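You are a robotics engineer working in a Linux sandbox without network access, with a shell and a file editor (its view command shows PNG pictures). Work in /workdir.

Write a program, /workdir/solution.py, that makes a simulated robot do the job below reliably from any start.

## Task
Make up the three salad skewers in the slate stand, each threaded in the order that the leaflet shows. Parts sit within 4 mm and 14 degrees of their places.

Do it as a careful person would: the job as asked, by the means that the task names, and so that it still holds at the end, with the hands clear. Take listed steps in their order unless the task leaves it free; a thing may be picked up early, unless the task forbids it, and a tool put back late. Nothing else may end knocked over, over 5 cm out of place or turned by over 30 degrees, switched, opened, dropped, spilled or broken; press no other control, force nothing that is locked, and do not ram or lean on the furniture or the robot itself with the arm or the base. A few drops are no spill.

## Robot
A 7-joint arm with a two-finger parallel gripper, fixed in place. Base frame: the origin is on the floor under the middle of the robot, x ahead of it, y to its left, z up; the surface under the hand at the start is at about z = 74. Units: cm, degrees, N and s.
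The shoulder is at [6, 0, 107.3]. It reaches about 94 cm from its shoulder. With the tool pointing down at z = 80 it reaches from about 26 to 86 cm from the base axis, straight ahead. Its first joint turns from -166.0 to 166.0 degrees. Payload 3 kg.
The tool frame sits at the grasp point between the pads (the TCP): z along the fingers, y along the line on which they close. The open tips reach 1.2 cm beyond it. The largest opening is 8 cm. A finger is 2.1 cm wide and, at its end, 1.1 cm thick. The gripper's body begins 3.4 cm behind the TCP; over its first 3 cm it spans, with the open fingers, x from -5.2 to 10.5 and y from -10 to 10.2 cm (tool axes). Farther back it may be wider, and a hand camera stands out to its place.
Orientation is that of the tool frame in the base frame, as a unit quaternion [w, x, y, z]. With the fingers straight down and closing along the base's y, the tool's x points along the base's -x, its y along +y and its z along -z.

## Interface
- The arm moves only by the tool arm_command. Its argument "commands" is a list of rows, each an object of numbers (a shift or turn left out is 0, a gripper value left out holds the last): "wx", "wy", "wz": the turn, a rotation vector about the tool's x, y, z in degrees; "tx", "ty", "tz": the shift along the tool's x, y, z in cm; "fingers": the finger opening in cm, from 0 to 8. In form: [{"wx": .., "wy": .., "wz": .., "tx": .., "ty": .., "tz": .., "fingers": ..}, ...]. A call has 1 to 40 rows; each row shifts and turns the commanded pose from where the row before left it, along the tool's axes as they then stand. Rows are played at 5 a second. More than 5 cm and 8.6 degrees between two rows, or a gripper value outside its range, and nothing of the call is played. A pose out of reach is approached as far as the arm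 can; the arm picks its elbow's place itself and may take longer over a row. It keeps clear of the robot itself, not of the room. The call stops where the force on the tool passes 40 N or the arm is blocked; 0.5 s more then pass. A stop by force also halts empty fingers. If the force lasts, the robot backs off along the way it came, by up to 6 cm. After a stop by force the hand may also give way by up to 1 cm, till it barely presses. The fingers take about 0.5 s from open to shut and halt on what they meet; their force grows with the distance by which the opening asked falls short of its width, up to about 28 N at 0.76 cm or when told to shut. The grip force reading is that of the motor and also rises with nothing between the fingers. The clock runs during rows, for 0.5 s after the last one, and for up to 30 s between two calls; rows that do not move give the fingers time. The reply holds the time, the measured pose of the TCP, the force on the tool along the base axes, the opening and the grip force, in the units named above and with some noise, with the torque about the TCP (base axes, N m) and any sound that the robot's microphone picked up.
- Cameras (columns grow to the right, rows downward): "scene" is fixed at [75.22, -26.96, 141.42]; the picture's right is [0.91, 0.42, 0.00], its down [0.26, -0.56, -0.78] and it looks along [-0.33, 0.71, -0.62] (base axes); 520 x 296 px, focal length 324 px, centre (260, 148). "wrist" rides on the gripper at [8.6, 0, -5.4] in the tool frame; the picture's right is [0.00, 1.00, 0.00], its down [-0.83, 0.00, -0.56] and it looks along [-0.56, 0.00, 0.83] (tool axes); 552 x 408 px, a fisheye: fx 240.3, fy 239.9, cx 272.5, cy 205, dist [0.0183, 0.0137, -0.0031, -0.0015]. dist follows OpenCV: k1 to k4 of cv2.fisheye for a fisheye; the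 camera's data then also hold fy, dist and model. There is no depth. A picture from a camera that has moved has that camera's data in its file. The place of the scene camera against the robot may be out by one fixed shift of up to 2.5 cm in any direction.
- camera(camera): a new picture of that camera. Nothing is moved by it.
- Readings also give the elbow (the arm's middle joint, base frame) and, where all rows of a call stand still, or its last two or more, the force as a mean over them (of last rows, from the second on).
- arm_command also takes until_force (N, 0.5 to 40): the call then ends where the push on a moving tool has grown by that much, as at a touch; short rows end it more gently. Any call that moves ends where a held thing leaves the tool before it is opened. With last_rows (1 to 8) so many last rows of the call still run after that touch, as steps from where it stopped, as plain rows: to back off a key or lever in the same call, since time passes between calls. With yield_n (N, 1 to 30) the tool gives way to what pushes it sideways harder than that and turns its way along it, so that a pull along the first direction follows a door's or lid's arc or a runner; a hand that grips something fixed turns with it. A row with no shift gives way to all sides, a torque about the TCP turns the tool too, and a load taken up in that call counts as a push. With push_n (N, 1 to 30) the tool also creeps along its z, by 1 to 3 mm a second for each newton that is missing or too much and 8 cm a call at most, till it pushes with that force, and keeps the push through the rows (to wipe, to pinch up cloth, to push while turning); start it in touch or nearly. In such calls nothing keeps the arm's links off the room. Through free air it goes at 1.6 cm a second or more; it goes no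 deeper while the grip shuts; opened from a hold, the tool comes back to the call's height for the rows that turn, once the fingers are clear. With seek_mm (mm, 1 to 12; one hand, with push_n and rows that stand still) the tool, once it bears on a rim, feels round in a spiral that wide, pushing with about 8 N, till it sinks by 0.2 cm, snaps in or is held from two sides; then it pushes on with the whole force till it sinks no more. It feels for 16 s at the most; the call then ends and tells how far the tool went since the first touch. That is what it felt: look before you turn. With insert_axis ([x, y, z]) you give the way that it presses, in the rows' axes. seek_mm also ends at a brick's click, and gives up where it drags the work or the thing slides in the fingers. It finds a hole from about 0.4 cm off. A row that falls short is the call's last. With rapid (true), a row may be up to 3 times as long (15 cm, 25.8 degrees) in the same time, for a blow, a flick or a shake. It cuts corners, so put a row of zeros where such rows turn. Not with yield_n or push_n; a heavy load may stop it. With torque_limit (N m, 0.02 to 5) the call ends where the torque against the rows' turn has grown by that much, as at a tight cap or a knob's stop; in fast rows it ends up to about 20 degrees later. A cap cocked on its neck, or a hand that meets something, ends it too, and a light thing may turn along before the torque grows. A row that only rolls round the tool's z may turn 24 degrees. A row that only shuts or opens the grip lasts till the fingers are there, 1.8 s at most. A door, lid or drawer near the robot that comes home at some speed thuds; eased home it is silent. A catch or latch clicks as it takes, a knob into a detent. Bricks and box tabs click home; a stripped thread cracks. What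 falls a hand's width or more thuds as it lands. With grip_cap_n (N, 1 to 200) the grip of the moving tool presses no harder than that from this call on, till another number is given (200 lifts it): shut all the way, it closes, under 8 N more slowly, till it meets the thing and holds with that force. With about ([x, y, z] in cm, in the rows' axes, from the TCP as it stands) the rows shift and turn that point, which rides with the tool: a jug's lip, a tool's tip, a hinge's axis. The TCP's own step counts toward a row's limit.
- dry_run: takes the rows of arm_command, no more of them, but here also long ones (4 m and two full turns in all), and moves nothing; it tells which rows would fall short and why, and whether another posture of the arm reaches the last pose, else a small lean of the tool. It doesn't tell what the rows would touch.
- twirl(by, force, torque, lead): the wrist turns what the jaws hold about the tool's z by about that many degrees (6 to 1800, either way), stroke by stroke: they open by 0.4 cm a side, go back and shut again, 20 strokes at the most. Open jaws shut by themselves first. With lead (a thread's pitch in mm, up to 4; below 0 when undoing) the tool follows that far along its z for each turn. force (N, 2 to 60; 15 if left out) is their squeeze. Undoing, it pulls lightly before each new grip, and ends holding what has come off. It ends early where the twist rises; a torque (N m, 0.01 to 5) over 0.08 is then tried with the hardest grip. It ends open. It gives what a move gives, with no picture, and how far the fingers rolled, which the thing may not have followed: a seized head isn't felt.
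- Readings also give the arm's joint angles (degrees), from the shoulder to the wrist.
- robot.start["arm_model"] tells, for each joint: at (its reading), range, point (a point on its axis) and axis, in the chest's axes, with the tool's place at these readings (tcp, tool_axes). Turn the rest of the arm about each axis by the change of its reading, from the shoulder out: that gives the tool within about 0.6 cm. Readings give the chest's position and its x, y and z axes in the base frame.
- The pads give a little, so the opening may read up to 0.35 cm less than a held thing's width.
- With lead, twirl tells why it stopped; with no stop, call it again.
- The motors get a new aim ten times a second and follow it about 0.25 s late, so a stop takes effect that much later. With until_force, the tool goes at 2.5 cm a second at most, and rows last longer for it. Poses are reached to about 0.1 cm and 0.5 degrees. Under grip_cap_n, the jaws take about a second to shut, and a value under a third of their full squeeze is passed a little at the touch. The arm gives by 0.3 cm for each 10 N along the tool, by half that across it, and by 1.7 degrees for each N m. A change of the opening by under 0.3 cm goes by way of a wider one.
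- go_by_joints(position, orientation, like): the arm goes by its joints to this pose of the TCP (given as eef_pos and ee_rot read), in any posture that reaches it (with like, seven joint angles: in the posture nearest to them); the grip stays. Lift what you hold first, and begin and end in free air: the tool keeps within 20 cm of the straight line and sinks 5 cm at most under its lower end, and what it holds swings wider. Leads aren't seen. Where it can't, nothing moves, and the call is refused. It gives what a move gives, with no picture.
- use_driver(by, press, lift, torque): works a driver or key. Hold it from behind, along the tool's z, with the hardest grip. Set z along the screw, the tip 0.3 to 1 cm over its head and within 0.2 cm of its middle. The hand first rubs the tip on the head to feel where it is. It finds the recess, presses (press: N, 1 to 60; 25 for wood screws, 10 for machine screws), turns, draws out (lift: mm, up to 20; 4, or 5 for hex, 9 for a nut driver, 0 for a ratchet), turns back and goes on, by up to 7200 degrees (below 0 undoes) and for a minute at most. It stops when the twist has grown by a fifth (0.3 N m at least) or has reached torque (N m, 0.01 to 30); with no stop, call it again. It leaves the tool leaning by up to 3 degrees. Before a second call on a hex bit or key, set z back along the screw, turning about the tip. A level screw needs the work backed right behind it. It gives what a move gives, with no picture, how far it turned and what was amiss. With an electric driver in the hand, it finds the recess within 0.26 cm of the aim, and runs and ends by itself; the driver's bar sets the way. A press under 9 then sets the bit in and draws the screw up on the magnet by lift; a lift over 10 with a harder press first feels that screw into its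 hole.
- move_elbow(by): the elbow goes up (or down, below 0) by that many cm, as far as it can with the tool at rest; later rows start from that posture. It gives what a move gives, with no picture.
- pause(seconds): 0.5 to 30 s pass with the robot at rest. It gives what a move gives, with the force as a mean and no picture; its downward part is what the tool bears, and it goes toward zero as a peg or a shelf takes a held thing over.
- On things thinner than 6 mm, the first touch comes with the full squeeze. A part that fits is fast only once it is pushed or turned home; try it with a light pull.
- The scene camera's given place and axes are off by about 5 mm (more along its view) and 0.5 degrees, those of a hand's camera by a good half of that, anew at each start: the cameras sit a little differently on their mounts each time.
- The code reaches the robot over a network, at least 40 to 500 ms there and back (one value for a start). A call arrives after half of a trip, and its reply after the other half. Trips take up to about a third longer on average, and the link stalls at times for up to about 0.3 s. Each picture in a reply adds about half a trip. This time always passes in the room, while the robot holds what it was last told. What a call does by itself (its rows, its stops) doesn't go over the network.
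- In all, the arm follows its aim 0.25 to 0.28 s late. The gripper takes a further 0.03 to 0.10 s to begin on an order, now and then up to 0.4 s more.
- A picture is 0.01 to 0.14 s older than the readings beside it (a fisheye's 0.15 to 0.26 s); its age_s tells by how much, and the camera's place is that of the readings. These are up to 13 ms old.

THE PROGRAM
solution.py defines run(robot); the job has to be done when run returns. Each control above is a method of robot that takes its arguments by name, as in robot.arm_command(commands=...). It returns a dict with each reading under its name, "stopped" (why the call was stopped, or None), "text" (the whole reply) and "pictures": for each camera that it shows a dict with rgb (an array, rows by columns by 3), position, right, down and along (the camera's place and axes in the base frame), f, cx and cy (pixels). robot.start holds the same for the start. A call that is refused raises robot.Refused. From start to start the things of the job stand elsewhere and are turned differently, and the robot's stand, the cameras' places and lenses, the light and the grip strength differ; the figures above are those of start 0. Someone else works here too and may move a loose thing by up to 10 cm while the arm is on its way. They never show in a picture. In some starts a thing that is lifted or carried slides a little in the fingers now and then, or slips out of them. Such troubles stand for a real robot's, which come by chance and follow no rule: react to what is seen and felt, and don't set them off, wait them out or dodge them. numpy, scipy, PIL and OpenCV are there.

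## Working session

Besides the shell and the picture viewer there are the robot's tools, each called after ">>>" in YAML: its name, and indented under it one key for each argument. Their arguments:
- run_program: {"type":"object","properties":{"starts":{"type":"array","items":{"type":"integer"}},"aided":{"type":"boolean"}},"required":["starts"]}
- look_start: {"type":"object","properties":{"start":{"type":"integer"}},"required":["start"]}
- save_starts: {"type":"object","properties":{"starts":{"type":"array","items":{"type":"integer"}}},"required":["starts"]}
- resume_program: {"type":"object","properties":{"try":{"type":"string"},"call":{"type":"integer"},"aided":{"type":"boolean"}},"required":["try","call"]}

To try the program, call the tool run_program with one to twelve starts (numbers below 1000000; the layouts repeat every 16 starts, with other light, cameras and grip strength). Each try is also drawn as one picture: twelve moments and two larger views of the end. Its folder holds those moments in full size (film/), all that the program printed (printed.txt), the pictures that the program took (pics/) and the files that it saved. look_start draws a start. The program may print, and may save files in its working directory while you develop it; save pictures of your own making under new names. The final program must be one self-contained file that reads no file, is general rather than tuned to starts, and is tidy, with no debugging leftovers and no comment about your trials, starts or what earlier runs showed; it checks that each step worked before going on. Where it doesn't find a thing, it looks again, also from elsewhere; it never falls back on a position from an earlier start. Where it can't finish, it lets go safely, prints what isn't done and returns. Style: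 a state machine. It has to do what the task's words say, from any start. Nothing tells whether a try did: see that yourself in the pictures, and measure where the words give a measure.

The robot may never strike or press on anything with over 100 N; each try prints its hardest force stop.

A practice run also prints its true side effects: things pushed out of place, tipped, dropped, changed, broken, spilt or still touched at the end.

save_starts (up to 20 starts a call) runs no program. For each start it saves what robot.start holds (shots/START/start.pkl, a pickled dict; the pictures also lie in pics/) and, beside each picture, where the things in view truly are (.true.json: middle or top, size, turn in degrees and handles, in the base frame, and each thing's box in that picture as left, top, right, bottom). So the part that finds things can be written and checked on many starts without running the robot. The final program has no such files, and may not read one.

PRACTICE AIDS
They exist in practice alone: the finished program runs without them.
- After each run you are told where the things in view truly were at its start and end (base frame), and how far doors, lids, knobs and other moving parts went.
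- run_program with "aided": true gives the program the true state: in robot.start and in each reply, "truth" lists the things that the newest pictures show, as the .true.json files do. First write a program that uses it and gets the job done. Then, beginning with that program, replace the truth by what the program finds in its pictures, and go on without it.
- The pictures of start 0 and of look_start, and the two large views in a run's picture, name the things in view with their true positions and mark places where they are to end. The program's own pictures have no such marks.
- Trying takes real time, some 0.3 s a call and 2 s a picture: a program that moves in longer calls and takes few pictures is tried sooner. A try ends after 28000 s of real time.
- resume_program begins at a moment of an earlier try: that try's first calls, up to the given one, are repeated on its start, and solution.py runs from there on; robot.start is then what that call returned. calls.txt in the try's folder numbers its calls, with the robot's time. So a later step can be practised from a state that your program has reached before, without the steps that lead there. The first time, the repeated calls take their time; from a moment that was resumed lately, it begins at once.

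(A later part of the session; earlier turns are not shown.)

View /workdir/v/o.png

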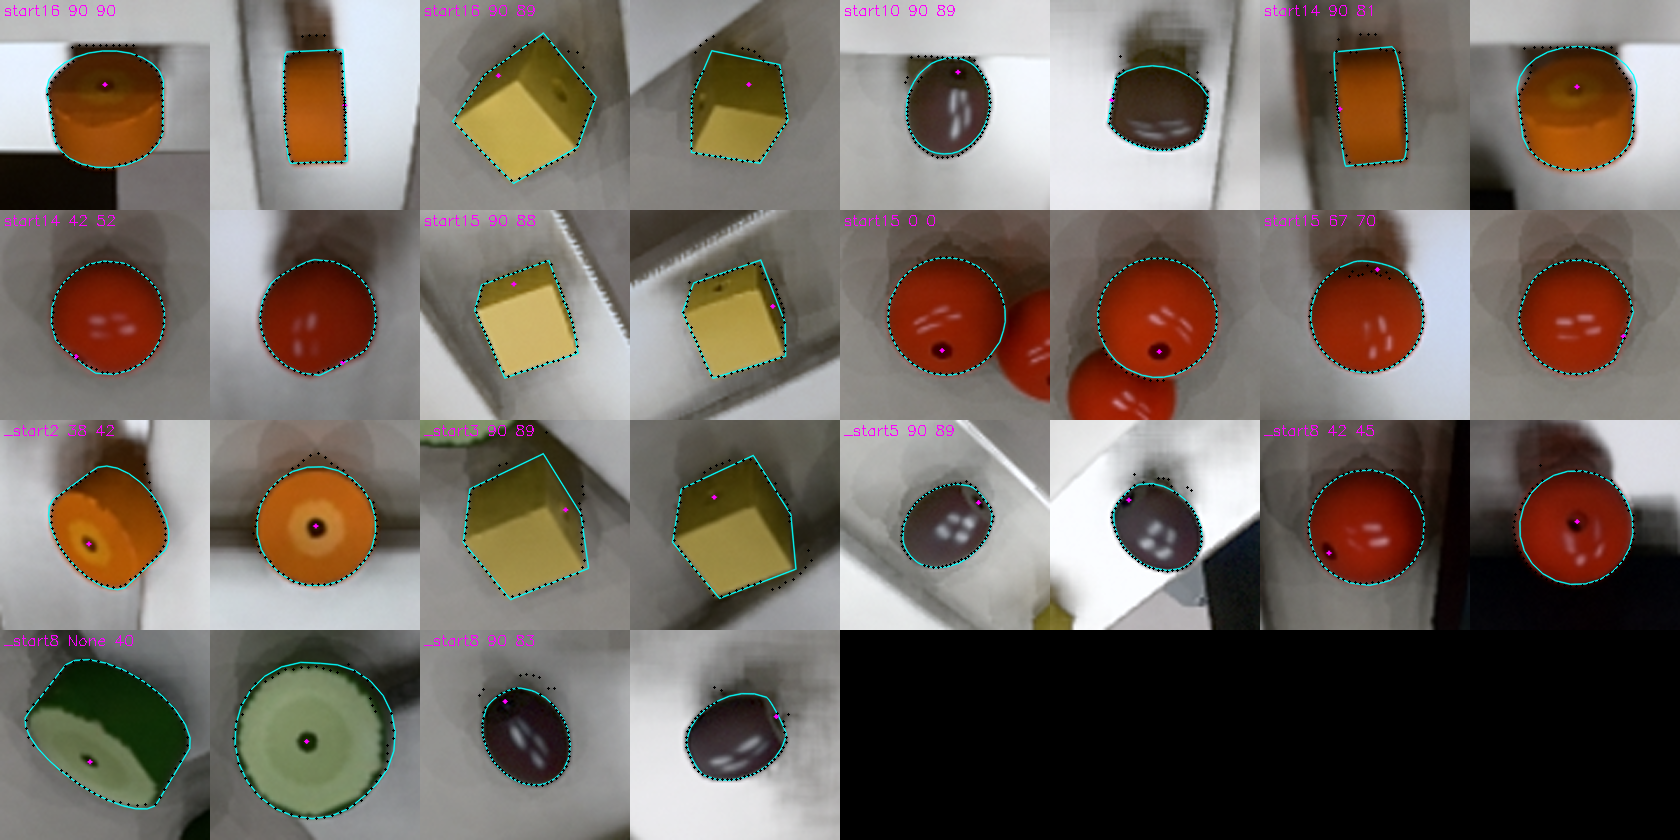

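```bash
cd /workdir && ls && wc -l src/*.py && cat src/a_base.py
```

```text
cache.pkl
cache.py
cal0.py
dev.py
e1.py
e2.py
e3.py
e4.py
e5.py
e6.py
e7.py
e8.py
geo.py
leaf_all.py
lib0.py
mk.sh
pics
rec.py
rect.py
runs
shots
solution.py
src
start0
t1.py
t10.py
t11.py
t12.py
t2.py
t3.py
t4.py
t5.py
t6.py
t7.py
t8.py
t9.py
tile.py
v
  266 src/a_base.py
  107 src/b_stand.py
  108 src/c_survey.py
  265 src/d_fine.py
  202 src/e_arm.py
   57 src/g_job.py
 1005 total
"""Make up three salad skewers in the slate stand, in the order of the leaflet.

Units are cm, degrees and N, in the robot's base frame.
"""
import functools
import itertools
from dataclasses import dataclass, field

import cv2
import numpy as np
from scipy import ndimage
from scipy.optimize import least_squares
from scipy.spatial.transform import Rotation

# The leaflet: steps 3 to 7, each from the left skewer to the right one.
LAYERS = (
    ("cucumber", "carrot", "cheese"),
    ("cheese", "tomato", "olive"),
    ("tomato", "cucumber", "carrot"),
    ("carrot", "olive", "cucumber"),
    ("olive", "cheese", "tomato"),
)

COUNTER_Z = 74.0
STAND_SIZE = (24.8, 7.8, 3.2)
PLATE_SIZE = (2.8, 1.6)
PLATE_HEIGHT = 3.3
SOCKET_PITCH = 8.0
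BOARD_SIZE = (29.7, 29.7, 1.2)
HOLDER_SIZE = (14.0, 6.0, 3.4)
HOLDER_PITCH = 4.5
LEAFLET_SIZE = (42.0, 30.0)
LEAFLET_LEAN = 30.0
PANEL_SIZE = (18.3, 5.8)            # the leaflet's black view from above
PANEL_PLACE = (10.0, -10.5)         # from the leaflet's middle
PANEL_Z = COUNTER_Z + 4.4
SKEWER_LENGTH = 15.0
HANDLE_TOP_Z = COUNTER_Z + 5.0      # of a skewer in the holder or in the stand
TIP_Z = COUNTER_Z + 16.0
ROD_RADIUS = 0.15
BORE_RADIUS = 0.225

UP = np.array([0.0, 0.0, 1.0])


# ---------------------------------------------------------------- geometry

def unit(v):
    v = np.asarray(v, float)
    return v / (np.linalg.norm(v, axis=-1, keepdims=True) + 1e-12)


def norm(v):
    return np.linalg.norm(v, axis=-1)


def heading(degrees):
    a = np.radians(degrees)
    return np.stack([np.cos(a), np.sin(a), np.zeros_like(a)], -1)


def bearing(v):
    return float(np.degrees(np.arctan2(v[1], v[0])))


def wrap(angle, period=360.0):
    return (angle + period / 2) % period - period / 2


def turn(rotation_vector_degrees):
    return Rotation.from_rotvec(np.radians(rotation_vector_degrees)).as_matrix()


def at_height(point, z):
    return np.array([point[0], point[1], z], float)


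def ramp(x, none, full):
    return np.clip((x - none) / (full - none), 0, 1)


def grid(us, vs):
    u, v = np.meshgrid(us, vs)
    return u[..., None], v[..., None]


def span(half, step):
    n = int(round(half / step))
    return np.arange(-n, n + 1) * step


def best_on_grid(score, guess, halves, steps, rivals=8):
    """The values with the highest score(values, fineness): a coarse grid, then finer ones around its peaks."""
    def scores_around(middle, halves, fineness):
        tries = middle + np.array(list(itertools.product(*map(span, halves, steps * fineness))))
        parts = np.array_split(tries, len(tries) // 2000 + 1)
        return tries, np.concatenate([score(part, fineness) for part in parts])

    steps = np.array(steps, float)
    coarse, heights = scores_around(np.array(guess, float), halves, 1.0)
    results = []
    for _ in range(rivals):
        best = coarse[heights.argmax()]
        heights[(np.abs(coarse - best) < 2.5 * steps).all(1)] = -np.inf
        for fineness in (1 / 3, 1 / 9):
            tries, scores = scores_around(best, 3 * fineness * steps, fineness)
            best = tries[scores.argmax()]
        results.append((best, scores.max()))
    return max(results, key=lambda result: result[1])


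@dataclass
class Solid:
    """A box that is in the way of the hand or of the eye."""
    middle: np.ndarray
    axes: np.ndarray
    half: np.ndarray

    def distance(self, points):
        q = np.abs((points - self.middle) @ self.axes) - self.half
        return norm(np.maximum(q, 0)) + np.minimum(q.max(-1), 0)

    def hides(self, points, eye):
        start = (eye - self.middle) @ self.axes
        way = (points - eye) @ self.axes + 1e-9
        a, b = (-self.half - start) / way, (self.half - start) / way
        enter, leave = np.minimum(a, b).max(-1), np.maximum(a, b).min(-1)
        return (enter < leave) & (enter < 1) & (leave > 0)


@dataclass
class Block:
    """An upright box, given by the middle of its top face."""
    top: np.ndarray
    yaw: float
    size: tuple

    @property
    def along(self):
        return heading(self.yaw)

    @property
    def across(self):
        return heading(self.yaw + 90)

    def point(self, u, v=0.0):
        return self.top + u * self.along + v * self.across

    def solid(self, margin=0.0):
        half = np.array(self.size) / 2
        return Solid(self.top - half[2] * UP, np.array([self.along, self.across, UP]).T, half + margin)

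    def outside(self, points):
        """How far points lie outside its outline, seen from above; below 0 inside."""
        d = np.asarray(points) - self.top
        u = np.abs(d @ self.along) - self.size[0] / 2
        v = np.abs(d @ self.across) - self.size[1] / 2
        return np.hypot(np.maximum(u, 0), np.maximum(v, 0)) + np.minimum(np.maximum(u, v), 0)


# ---------------------------------------------------------------- pictures

class View:
    """A picture with its camera's place; mount is the correction of that place."""

    def __init__(self, data, mount=None, gap=8.0):
        self.gap = gap
        self.raw = np.asarray(data["rgb"])[..., :3]
        self.focal = np.array([data["f"], data.get("fy", data["f"])], float)
        self.centre = np.array([data["cx"], data["cy"]], float)
        self.dist = np.array(data["dist"], float) if data.get("model") == "fisheye" else None
        u, _, vt = np.linalg.svd(np.array([data["right"], data["down"], data["along"]], float).T)
        self.given = np.array(data["position"], float), u @ vt
        self.correct(np.zeros(6) if mount is None else mount)
        self.rgb = self.white_balanced()
        self.hsv = hsv(self.rgb)
        self.tints = {}

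    def correct(self, mount):
        origin, axes = self.given
        self.origin = origin + axes @ mount[:3]
        self.axes = axes @ turn(mount[3:])

    def white_balanced(self):
        rgb = self.raw.astype(np.float32)
        pixels = rgb[::3, ::3].reshape(-1, 3)
        high, low = pixels.max(1), pixels.min(1)
        grey = pixels[(high > 70) & (high < 245) & (high - low < 0.33 * high)]
        if len(grey) < 200:
            return rgb
        cast = np.median(grey / grey.mean(1, keepdims=True), axis=0)
        return rgb / cast.astype(np.float32)

    def bend(self, angle):
        return 1 + np.polyval(np.r_[self.dist[::-1], 0], angle * angle)

    def project(self, points):
        q = (np.asarray(points, float) - self.origin) @ self.axes
        if self.dist is None:
            scale = 1 / np.maximum(q[..., 2], 1e-3)
        else:
            r = np.hypot(q[..., 0], q[..., 1]) + 1e-9
            angle = np.minimum(np.arctan2(r, q[..., 2]), 1.6)
            scale = angle * self.bend(angle) / r
        return q[..., :2] * scale[..., None] * self.focal + self.centre

    def ray(self, pixels):
        xy = (np.asarray(pixels, float) - self.centre) / self.focal
        r = norm(xy) + 1e-9
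        if self.dist is None:
            angle = np.arctan(r)
        else:
            angle = r
            for _ in range(6):
                angle = r / self.bend(angle)
        q = np.concatenate([xy * (np.sin(angle) / r)[..., None], np.cos(angle)[..., None]], -1)
        return q @ self.axes.T

    def on_level(self, pixels, z):
        rays = self.ray(pixels)
        return self.origin + rays * ((z - self.origin[2]) / np.minimum(rays[..., 2], -1e-3))[..., None]

    def shows_pixels(self, uv):
        """Inside the lens's circle and clear of the hand."""
        height, width = self.raw.shape[:2]
        inside = (uv[..., 0] > 1) & (uv[..., 0] < width - 2) & (uv[..., 1] > 1) & (uv[..., 1] < height - 2)
        if self.dist is None:
            return inside
        x, y = np.moveaxis((uv - self.centre) / self.focal, -1, 0)
        return inside & (x * x + y * y < 1.22) & (y < 0.55) & ((y < 0.23) | (np.abs(x) < 0.042 * self.gap))

    def shows(self, points):
        return self.shows_pixels(self.project(points))

    def sample(self, points, image=None, smooth=False):
        return read_pixels(self.rgb if image is None else image, self.project(points), smooth)

    def tint(self, name):
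        if name not in self.tints:
            self.tints[name] = KINDS[name].tint(self).astype(np.float32)
        return self.tints[name]


def read_pixels(image, pixels, smooth=False):
    flat = pixels.reshape(-1, 2).astype(np.float32)
    padded = np.concatenate([flat, np.zeros((-len(flat) % 512, 2), np.float32)]).reshape(-1, 512, 2)
    values = cv2.remap(image, padded, None, cv2.INTER_CUBIC if smooth else cv2.INTER_LINEAR)
    return values.reshape((-1,) + image.shape[2:])[:len(flat)].reshape(pixels.shape[:-1] + image.shape[2:])


def hsv(rgb):
    """Hue in degrees from -60 to 300, saturation from 0 to 1, and value."""
    flat = np.maximum(np.asarray(rgb, np.float32), 0).reshape(-1, 1, 3)
    h, s, v = np.moveaxis(cv2.cvtColor(flat, cv2.COLOR_RGB2HSV).reshape(np.shape(rgb)), -1, 0)
    return np.where(h > 300, h - 360, h), s, v


def blobs(mask, least=1):
    """The pixels (column, row) of each connected patch of a mask."""
    labels, _ = ndimage.label(mask)
    found = []
    for k, box in enumerate(ndimage.find_objects(labels), 1):
        rows, cols = np.nonzero(labels[box] == k)
        if len(rows) >= least:
            found.append(np.stack([cols + box[1].start, rows + box[0].start], 1))
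    return found
```

```bash
cd /workdir && cat src/b_stand.py src/c_survey.py
```

```text
# ---------------------------------------------------------------- the stand

def is_brass(rgb):
    h, s, v = hsv(rgb)
    return (h > 25) & (h < 62) & (s > 0.25) & (v > 70)


def is_slate(rgb):
    _, _, v = hsv(rgb)
    return (v < 135) & (rgb[..., 0] - rgb[..., 2] < 10)


def stand_at(middle, yaw):
    """The stand with its long axis pointing to the right, as seen from the robot."""
    if heading(yaw + 90) @ at_height(middle, 0) < 0:
        yaw += 180
    return Block(np.array(middle, float), wrap(yaw), STAND_SIZE)


def stand_match(view, stand):
    """How much of the slate is where it should be, times how little there is around it."""
    u, v = grid(span(11, 1), np.array([-2.9, -2.2, 2.2, 2.9]))
    top = stand.point(u, v)
    u, v = grid(span(11, 1), np.array([-7.5, 7.5]))
    around = stand.point(u, v)
    seen, seen_around = view.shows(top), view.shows(around)
    if seen.mean() < 0.6 or not seen_around.any():
        return 0.0
    slate = view.sample(top)[seen]
    lighter = view.sample(around)[seen_around].mean(-1) > 1.25 * np.median(slate.mean(-1))
    return is_slate(slate).mean() * min(1.0, 1.5 * lighter.mean())


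def find_stand(view, z):
    """The stand, from three brass plates in a row on slate; None if it doesn't show."""
    spots = []
    for pixels in blobs(is_brass(view.rgb) & view.shows_pixels(pixel_grid(view)), 3):
        points = view.on_level(pixels, z)
        if np.ptp(points, axis=0).max() < 6 and norm(points.mean(0)[:2]) < 110:
            spots.append(points.mean(0))
    best, best_score = None, 0.6
    for a, b in itertools.combinations(spots, 2):
        if abs(norm(a - b) - 2 * SOCKET_PITCH) > 1.5:
            continue
        middle = (a + b) / 2
        miss = min(norm(spot - middle) for spot in spots)
        if miss < 1.2:
            stand = stand_at(middle, bearing(b - a))
            score = stand_match(view, stand) - 0.1 * miss
            if score > best_score:
                best, best_score = stand, score
    return best


def pixel_grid(view):
    rows, cols = np.indices(view.raw.shape[:2])
    return np.stack([cols, rows], -1)


def plate_pixel(view, stand, socket):
    """Where the middle of an empty socket's plate shows in a view, or None."""
    u, v = grid(span(2.9, 0.04), span(2.3, 0.04))
    points = stand.point((socket - 1) * SOCKET_PITCH + u, v)
    if not view.shows(points[::10, ::10]).all():
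        return None
    rgb = view.sample(points, smooth=True)
    patches = blobs(is_brass(rgb), 500)
    if not patches:
        return None
    plate = np.zeros(rgb.shape[:2], bool)
    plate[tuple(max(patches, key=len).T[::-1])] = True
    distance = ndimage.distance_transform_edt(~ndimage.binary_fill_holes(plate))
    red = rgb[..., 0]
    level = (np.median(red[plate]) + np.median(red[(distance > 5) & (distance < 10)])) / 2
    plate = ndimage.binary_fill_holes((red > level) & (distance < 4))
    area = plate.sum() * 0.04 ** 2
    if not 0.8 < area / np.prod(PLATE_SIZE) < 1.25:
        return None
    return view.project(points[plate].mean(0))


def calibrate(views, stand):
    """Fit the camera's mount and the stand's place to the plates as seen from several sides."""
    def unpack(x):
        for view in views:
            view.correct(x[:6])
        return stand_at(x[6:9], x[9])

    def errors(x):
        block = unpack(x)
        misses = [view.project(block.point((k - 1) * SOCKET_PITCH)) - uv for view, k, uv in seen]
        return np.r_[np.ravel(misses) / 0.2, x[:6] / 0.3]

    x = np.r_[np.zeros(6), stand.top, stand.yaw]
    for _ in range(3):
        block = unpack(x)
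        seen = [(view, k, plate_pixel(view, block, k)) for view in views for k in range(3)]
        seen = [s for s in seen if s[2] is not None]
        if len(seen) < 2 * len(views):
            return None
        fit = least_squares(errors, x, loss="soft_l1")
        x = fit.x
    if np.median(np.abs(fit.fun[:-6])) > 2.0:
        return None
    return x[:6], unpack(x)


# ---------------------------------------------------------------- board, holder and leaflet

def find_rectangle(views, guess, yaw, leeway, size, lean=90.0, dark=False):
    """The middle, yaw and edge contrast (0 to 1) of a light or dark rectangle at the height of guess."""
    half = np.array(size[:2]) / 2
    marks = np.linspace(-0.85, 0.85, 7)
    rim = np.array([[s, m] for s in (-1, 1) for m in marks] + [[m, s] for s in (-1, 1) for m in marks])
    outward = np.trunc(rim)
    greys = [view.rgb.mean(-1) for view in views]

    def brightness(points):
        return np.ma.array([view.sample(points, grey) for view, grey in zip(views, greys)],
                           mask=[~view.shows(points) for view in views])

    def score(poses, fineness):
        middle = np.c_[poses[:, :2], np.full(len(poses), guess[2])][:, None]
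        right = heading(poses[:, 2])[:, None]
        up = heading(poses[:, 2] + 90)[:, None] * np.sin(np.radians(lean)) + UP * np.cos(np.radians(lean))
        inner, outer = (brightness(middle + flat[:, :1] * right + flat[:, 1:] * up)
                        for flat in (rim * half + side * outward * max(0.8 * fineness, 0.2) for side in (-1, 1)))
        in_each_view = np.tanh((inner - outer) / 30).mean(0).filled(0)
        without_glare = np.tanh((inner.min(0) - outer.min(0)) / 30).filled(0)
        return (in_each_view + without_glare).mean(1) / (-2 if dark else 2)

    (x, y, yaw), contrast = best_on_grid(score, [*guess[:2], yaw], leeway, (1.0, 1.0, 55 / norm(half)))
    return np.array([x, y, guess[2]]), yaw, contrast


def find_block(views, guess, yaw, leeway, size):
    top, yaw, contrast = find_rectangle(views, at_height(guess, COUNTER_Z + size[2]), yaw, leeway, size)
    return Block(top, yaw, size) if contrast > 0.4 else None


def find_leaflet(views, guess, yaw):
    """The leaflet and the room behind it, found by its black panel."""
    panel, yaw, contrast = find_rectangle(views, at_height(guess, PANEL_Z), yaw, (13, 13, 30), PANEL_SIZE,
                                          LEAFLET_LEAN, dark=True)
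    if contrast < 0.6:
        return None
    right = heading(yaw)
    up = turn(-LEAFLET_LEAN * right) @ UP
    back = np.cross(up, right)
    middle = panel - PANEL_PLACE[0] * right - PANEL_PLACE[1] * up + 12 * back
    return Solid(middle, np.array([right, back, up]).T, np.array([LEAFLET_SIZE[0], 24, LEAFLET_SIZE[1]]) / 2)


# ---------------------------------------------------------------- pieces

@dataclass(frozen=True)
class Kind:
    shape: str
    radius: float
    height: float
    end_radius: float
    hues: tuple = None

    def tint(self, view):
        """How much each pixel has the colour of this kind, from 0 to 1."""
        h, s, v = view.hsv
        if self.hues is None:
            around = cv2.morphologyEx(v, cv2.MORPH_CLOSE, np.ones((71, 71), np.uint8))
            dark = np.maximum(ramp(v, 70, 50), ramp(v / (around + 1), 0.66, 0.5))
            green = ramp((view.rgb[..., 1] - view.rgb[..., 0]) / (v + 10), 0.02, 0.12)
            return dark * (1 - green) * ramp(s * v, 45, 30)
        low, high, pale = self.hues
        return ramp(np.minimum(h - low, high - h), -1.5, 1.5) * ramp(s, 0.7 * pale, 1.3 * pale) * ramp(s * v, 4, 15)


KINDS = {
    "cucumber": Kind("disc", 1.7, 1.4, 1.7, (68, 150, 0.14)),
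    "carrot": Kind("disc", 1.3, 1.3, 1.3, (17, 37, 0.42)),
    "cheese": Kind("cube", 1.0, 2.0, 1.0, (39, 58, 0.3)),
    "tomato": Kind("ball", 1.3, 2.3, 0.6, (-20, 16, 0.42)),
    "olive": Kind("ball", 0.95, 2.1, 0.5),
}


def spot_pieces(views, middle, yaw, half, board, screens, names=tuple(KINDS)):
    """Name, place and score of each piece that the views agree on, in a rectangle on the counter."""
    cell = 0.25
    u, v = grid(span(half[0], cell), span(half[1], cell))
    ground = at_height(middle, 0) + u * heading(yaw) + v * heading(yaw + 90)
    on_board = board.outside(ground) < 0
    tints = [np.stack([view.tint(name) for name in names], -1) for view in views]
    scores = np.zeros(ground.shape[:2] + (len(names),))
    for floor, where in ((COUNTER_Z, ~on_board), (board.top[2], on_board)):
        points = ground + (floor + 1.0) * UP
        total, count = 0.0, 0.0
        for view, tint in zip(views, tints):
            seen = view.shows(points) & (view.origin[2] - floor > 0.4 * norm(points - view.origin))
            for screen in screens:
                seen &= ~screen.hides(points, view.origin)
            total = total + seen[..., None] * view.sample(points, tint).reshape(scores.shape)
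            count = count + seen[..., None]
        agreed = (total / np.maximum(count, 1)) ** 2 * (count >= min(2, len(views)))
        for k, name in enumerate(names):
            r = norm(np.dstack(grid(span(4, cell), span(4, cell)))) - KINDS[name].radius
            core, ring = r < -0.15, (r > 1.0) & (r < 1.8)
            scores[where, k] = cv2.filter2D(agreed[..., k], -1, core / core.sum() - ring / ring.sum())[where]
    found = []
    while scores.max() > 0.45:
        row, col, k = np.unravel_index(scores.argmax(), scores.shape)
        floor = board.top[2] if on_board[row, col] else COUNTER_Z
        found.append((names[k], ground[row, col] + (floor + 1.0) * UP, scores[row, col, k]))
        scores[norm(ground - ground[row, col]) < KINDS[names[k]].radius + 1.0] = 0
    return found
```

```bash
cd /workdir && cat src/d_fine.py
```

```text
# ---------------------------------------------------------------- the exact lie of a piece

EDGE_RAYS = 60


@dataclass
class Piece:
    """A piece of food; the last column of axes runs along its bore."""
    name: str
    middle: np.ndarray
    axes: np.ndarray = field(default_factory=lambda: np.eye(3))

    @property
    def kind(self):
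        return KINDS[self.name]

    @property
    def bore(self):
        return self.axes[:, 2] * (1 if self.axes[2, 2] >= 0 else -1)

    @property
    def tilt(self):
        return float(np.degrees(np.arccos(min(self.bore[2], 1.0))))

    def surface(self):
        return self.middle + surface_points(self.kind) @ self.axes.T

    def solid(self):
        kind = self.kind
        return Solid(self.middle, self.axes, np.array([kind.radius, kind.radius, kind.height / 2]))

    def changed(self, by):
        return Piece(self.name, self.middle + by[:3], turn(by[3:]) @ self.axes)


@functools.lru_cache
def surface_points(kind):
    if kind.shape == "cube":
        return np.array(list(itertools.product((-1, 1), repeat=3))) * kind.radius
    levels = np.array([-1, 1] if kind.shape == "disc" else [-1, -0.8, -0.55, -0.28, 0, 0.28, 0.55, 0.8, 1])
    radii = np.sqrt(kind.radius ** 2 - (kind.radius ** 2 - kind.end_radius ** 2) * levels ** 2)
    return np.vstack([r * heading(np.arange(0, 360, 15.0)) + level * kind.height / 2 * UP
                      for r, level in zip(radii, levels)])


def axes_along(bore):
    side = unit(np.cross(bore, [0.62, 0.78, 0.09]))
    return np.stack([side, np.cross(bore, side), bore], -1)


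def outside_outline(view, piece, pixels):
    """How many pixels each of these pixels lies outside the piece's outline in a view."""
    corners = view.project(piece.surface())
    corners = corners[cv2.convexHull(corners.astype(np.float32), returnPoints=False)[:, 0]]
    sides = unit(np.roll(corners, -1, 0) - corners)
    normals = np.c_[sides[:, 1], -sides[:, 0]]
    return (pixels @ normals.T - (corners * normals).sum(1)).max(1)


def edge_pixels(view, piece, leeway):
    """The piece's edge as the view shows it, within so many cm of the outline that is expected."""
    middle = view.project(piece.middle)
    per_cm = view.focal[0] / norm(piece.middle - view.origin)
    radii = np.arange(0, (1.8 * piece.kind.radius + leeway) * per_cm + 6, 0.5)
    rays = heading(np.arange(EDGE_RAYS) * 360.0 / EDGE_RAYS)[:, None, :2]
    pixels = middle + rays * radii[:, None]
    tint = read_pixels(view.tint(piece.name), pixels)
    colour = np.log(read_pixels(view.rgb, pixels) + 25)
    step = norm(ndimage.gaussian_filter1d(colour, 1.2, axis=1, order=1))
    inner, outer = (ndimage.uniform_filter1d(np.roll(tint, shift, 1), 5, axis=1) for shift in (5, -5))
    near = np.abs(outside_outline(view, piece, pixels.reshape(-1, 2))).reshape(tint.shape) < leeway * per_cm
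    strength = step * inner * (1 - 0.85 * outer) * near
    peak = strength.argmax(1)
    weights = (np.abs(np.arange(len(radii)) - peak[:, None]) <= 3) * step ** 2
    found = middle + rays[:, 0] * ((weights @ radii) / (weights.sum(1) + 1e-12))[:, None]
    return found[(strength.max(1) > 0.03) & view.shows_pixels(found)]


def bore_contrast(view, mouths, normals):
    """How much darker than all around it a view is at places where a bore may open."""
    ring = heading(np.arange(0, 360, 30.0))
    marks = np.vstack([0.38 * ring, 0.11 * ring[::2]])
    shade = np.log(view.sample(mouths[..., None, :] + marks @ np.swapaxes(axes_along(normals), -1, -2), view.hsv[2]) + 8)
    return shade[..., :12].reshape(shade.shape[:-1] + (4, 3)).mean(-1).min(-1) - shade[..., 12:].mean(-1)


def facing_end(view, piece):
    """The mouth of the bore that is turned to the camera, its direction, and how squarely it is."""
    facing = piece.bore @ unit(view.origin - piece.middle)
    normal = piece.bore * np.sign(facing)
    return piece.middle + normal * piece.kind.height / 2, normal, abs(facing)


def bore_pixel(view, piece, leeway=0.35):
    """Where the bore's mouth shows, or None."""
    mouth, normal, facing = facing_end(view, piece)
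    if facing < 0.25:
        return None
    u, v = grid(span(leeway, 0.035), span(leeway, 0.035))
    points = mouth + np.concatenate([u, v], -1) @ axes_along(normal)[:, :2].T
    contrast = bore_contrast(view, points, normal)
    if contrast.max() < 0.08:
        return None
    weights = np.maximum(contrast - 0.6 * contrast.max(), 0)
    return view.project(np.tensordot(weights, points, 2) / weights.sum())


def fitted(piece, views, edges, mouths, trust):
    """The piece moved to match edges and mouths; trust is how far each of its six values may be off."""
    def errors(x):
        moved = piece.changed(x * trust)
        parts = [outside_outline(view, moved, edge) / 1.2 for view, edge in zip(views, edges)]
        parts += [np.tile(view.project(facing_end(view, moved)[0]) - uv, 4) / 0.8
                  for view, uv in zip(views, mouths) if uv is not None]
        return np.concatenate(parts + [x])

    trust = np.asarray(trust, float)
    fit = least_squares(errors, np.zeros(6), loss="cauchy", max_nfev=30, ftol=1e-4)
    return piece.changed(fit.x * trust), fit.cost


def likely_bore(views, piece):
    """The direction from a round piece's middle in which the views show a mouth most plainly."""
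    k = np.arange(3000) + 0.5
    z = 1 - 2 * k / len(k)
    normals = heading(137.508 * k) * np.sqrt(1 - z * z)[:, None] + z[:, None] * UP
    scores = 0.0
    for view in views:
        facing = normals @ unit(view.origin - piece.middle)
        ends = normals * np.sign(facing)[:, None]
        contrast = bore_contrast(view, piece.middle + ends * piece.kind.height / 2, ends)
        scores = scores + np.clip(contrast - 0.1, -0.1, 0.5) * ramp(np.abs(facing), 0.15, 0.4)
    return normals[scores.argmax()]


def outline_match(view, piece, edge):
    """The share of a piece's outline along which the view shows its edge."""
    return (np.abs(outside_outline(view, piece, edge)) < 1.6).sum() / EDGE_RAYS


def bore_evidence(views, piece):
    """From below 0 (views that face the bore show none) to 1 for each view that shows it plainly."""
    total = 0.0
    for view in views:
        mouth, normal, facing = facing_end(view, piece)
        if facing > 0.2:
            total += (np.clip(bore_contrast(view, mouth, normal), 0, 0.3) - 0.05) * 4 * ramp(facing, 0.2, 0.5)
    return total


def best_fit(views, starts, edges, trust, with_bore=False):
    results = []
    for start in starts:
        mouths = [bore_pixel(view, start) if with_bore else None for view in views]
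        piece, cost = fitted(start, views, edges, mouths, trust)
        results.append((cost - (15 * bore_evidence(views, piece) if with_bore else 0), piece))
    return min(results, key=lambda result: result[0])[1]


def measure_upright(views, name, place):
    """The piece near a place, if it stands with its bore upright; else None."""
    trust = (1, 1, 0.5, 0.01, 0.01, 45)
    starts = [Piece(name, place, turn(yaw * UP)) for yaw in ((0, 30, 60) if name == "cheese" else (0,))]
    piece = best_fit(views, starts, [edge_pixels(view, starts[0], 1.0) for view in views], trust)
    edges = [edge_pixels(view, piece, 0.35) for view in views]
    piece = best_fit(views, [piece], edges, trust, with_bore=True)
    match = np.mean([outline_match(view, piece, edge) for view, edge in zip(views, edges)])
    return piece if match > 0.62 and bore_evidence(views, piece) > 0.6 * len(views) else None


def measure_tilted(views, name, place):
    """The piece near a place, however it lies; None if the views show no such piece."""
    trust = (1, 1, 0.5, 45, 45, 45)
    flat = [turn(yaw * UP) for yaw in ((0, 30, 60) if name == "cheese" else (0,))]
    leaning = [turn(tilt * heading(yaw)) for tilt, yaws in ((90, range(0, 180, 45)), (40, range(0, 360, 90)))
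               for yaw in yaws]
    edges = [edge_pixels(view, Piece(name, place), 1.3) for view in views]
    piece = best_fit(views, [Piece(name, place, axes) for axes in flat + leaning], edges, trust)
    edges = [edge_pixels(view, piece, 0.35) for view in views]
    piece = best_fit(views, [piece], edges, trust)
    if name == "cheese":
        guesses = [np.roll(piece.axes, k, 1) for k in range(3)]
    else:
        guesses = [piece.axes, axes_along(likely_bore(views, piece))]
    piece = best_fit(views, [Piece(name, piece.middle, axes) for axes in guesses], edges, trust, with_bore=True)
    match = np.mean([outline_match(view, piece, edge) for view, edge in zip(views, edges)])
    return piece if match > 0.55 else None


def coverage(view, piece):
    """The share of the view's pixels inside a piece's outline that have its colour."""
    points = piece.middle + 0.7 * (piece.surface() - piece.middle)
    return float(view.sample(points, view.tint(piece.name)).mean())


# ---------------------------------------------------------------- skewers

@dataclass
class Skewer:
    """The first column of axes runs across the flat handle, the last from the handle to the tip."""
    middle: np.ndarray
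    axes: np.ndarray

    @classmethod
    def between(cls, foot, tip, flat):
        up = unit(tip - foot)
        flat = unit(flat - up * (flat @ up))
        return cls((foot + tip) / 2, np.stack([flat, np.cross(up, flat), up], -1))

    @classmethod
    def standing(cls, place, flat):
        return cls.between(at_height(place, TIP_Z - SKEWER_LENGTH), at_height(place, TIP_Z), flat)

    def point(self, from_foot):
        return self.middle + (from_foot - SKEWER_LENGTH / 2) * self.axes[:, 2]

    @property
    def foot(self):
        return self.point(0.0)

    @property
    def tip(self):
        return self.point(SKEWER_LENGTH)

    def solid(self):
        return Solid(self.middle, self.axes, np.array([0.4, 0.4, SKEWER_LENGTH / 2]))


def rod_offsets(view, skewer, bare_from, screens):
    """A direction across the view, and how far that way the rod's foot and tip lie; None if no rod shows."""
    cell = 0.025
    side = unit(np.cross(skewer.axes[:, 2], view.origin - skewer.tip))
    lengths = np.arange(bare_from, SKEWER_LENGTH - 0.7, 0.1)
    line = skewer.point(lengths[:, None])
    seen = view.shows(line)
    for screen in screens:
        seen &= ~screen.hides(line, view.origin)
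    if seen.sum() < 10:
        return None
    across = span(1.8, cell)
    strip = view.sample(line[seen, None] + across[:, None] * side, smooth=True)
    stands_out = np.minimum(*(norm(strip - np.roll(strip, shift, 1)) for shift in (-14, 14)))
    bar = ndimage.uniform_filter1d(np.tanh(stands_out / 20), int(2 * ROD_RADIUS / cell) + 1, axis=1)
    foot, tip = grid(span(0.6, 0.05), span(1.2, cell))
    columns = (foot + (tip - foot) * lengths[seen] / SKEWER_LENGTH - across[0]) / cell
    scores = ndimage.map_coordinates(bar, np.broadcast_arrays(np.arange(len(bar)), columns), order=1).mean(-1)
    scores = scores - np.median(scores) - 0.25 * foot[..., 0] ** 2
    if scores.max() < 0.15:
        return None
    weights = np.maximum(scores - 0.9 * scores.max(), 0)[..., None]
    return side, np.array([(weights * end).sum() for end in (foot, tip)]) / weights.sum()


def measure_skewer(views, skewer, bare_from=4.5, screens=None):
    """A standing skewer as two views from different sides show it; None if one of them doesn't."""
    for _ in range(2):
        found = [rod_offsets(view, skewer, bare_from, screens[k] if screens else ()) for k, view in enumerate(views)]
        if any(f is None for f in found):
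            return None
        sides, offsets = (np.array(column) for column in zip(*found))
        foot, tip = np.c_[np.linalg.lstsq(sides[:, :2], offsets, rcond=None)[0].T, np.zeros(2)]
        skewer = Skewer.between(skewer.foot + foot, skewer.tip + tip, skewer.axes[:, 0])
    return skewer
```

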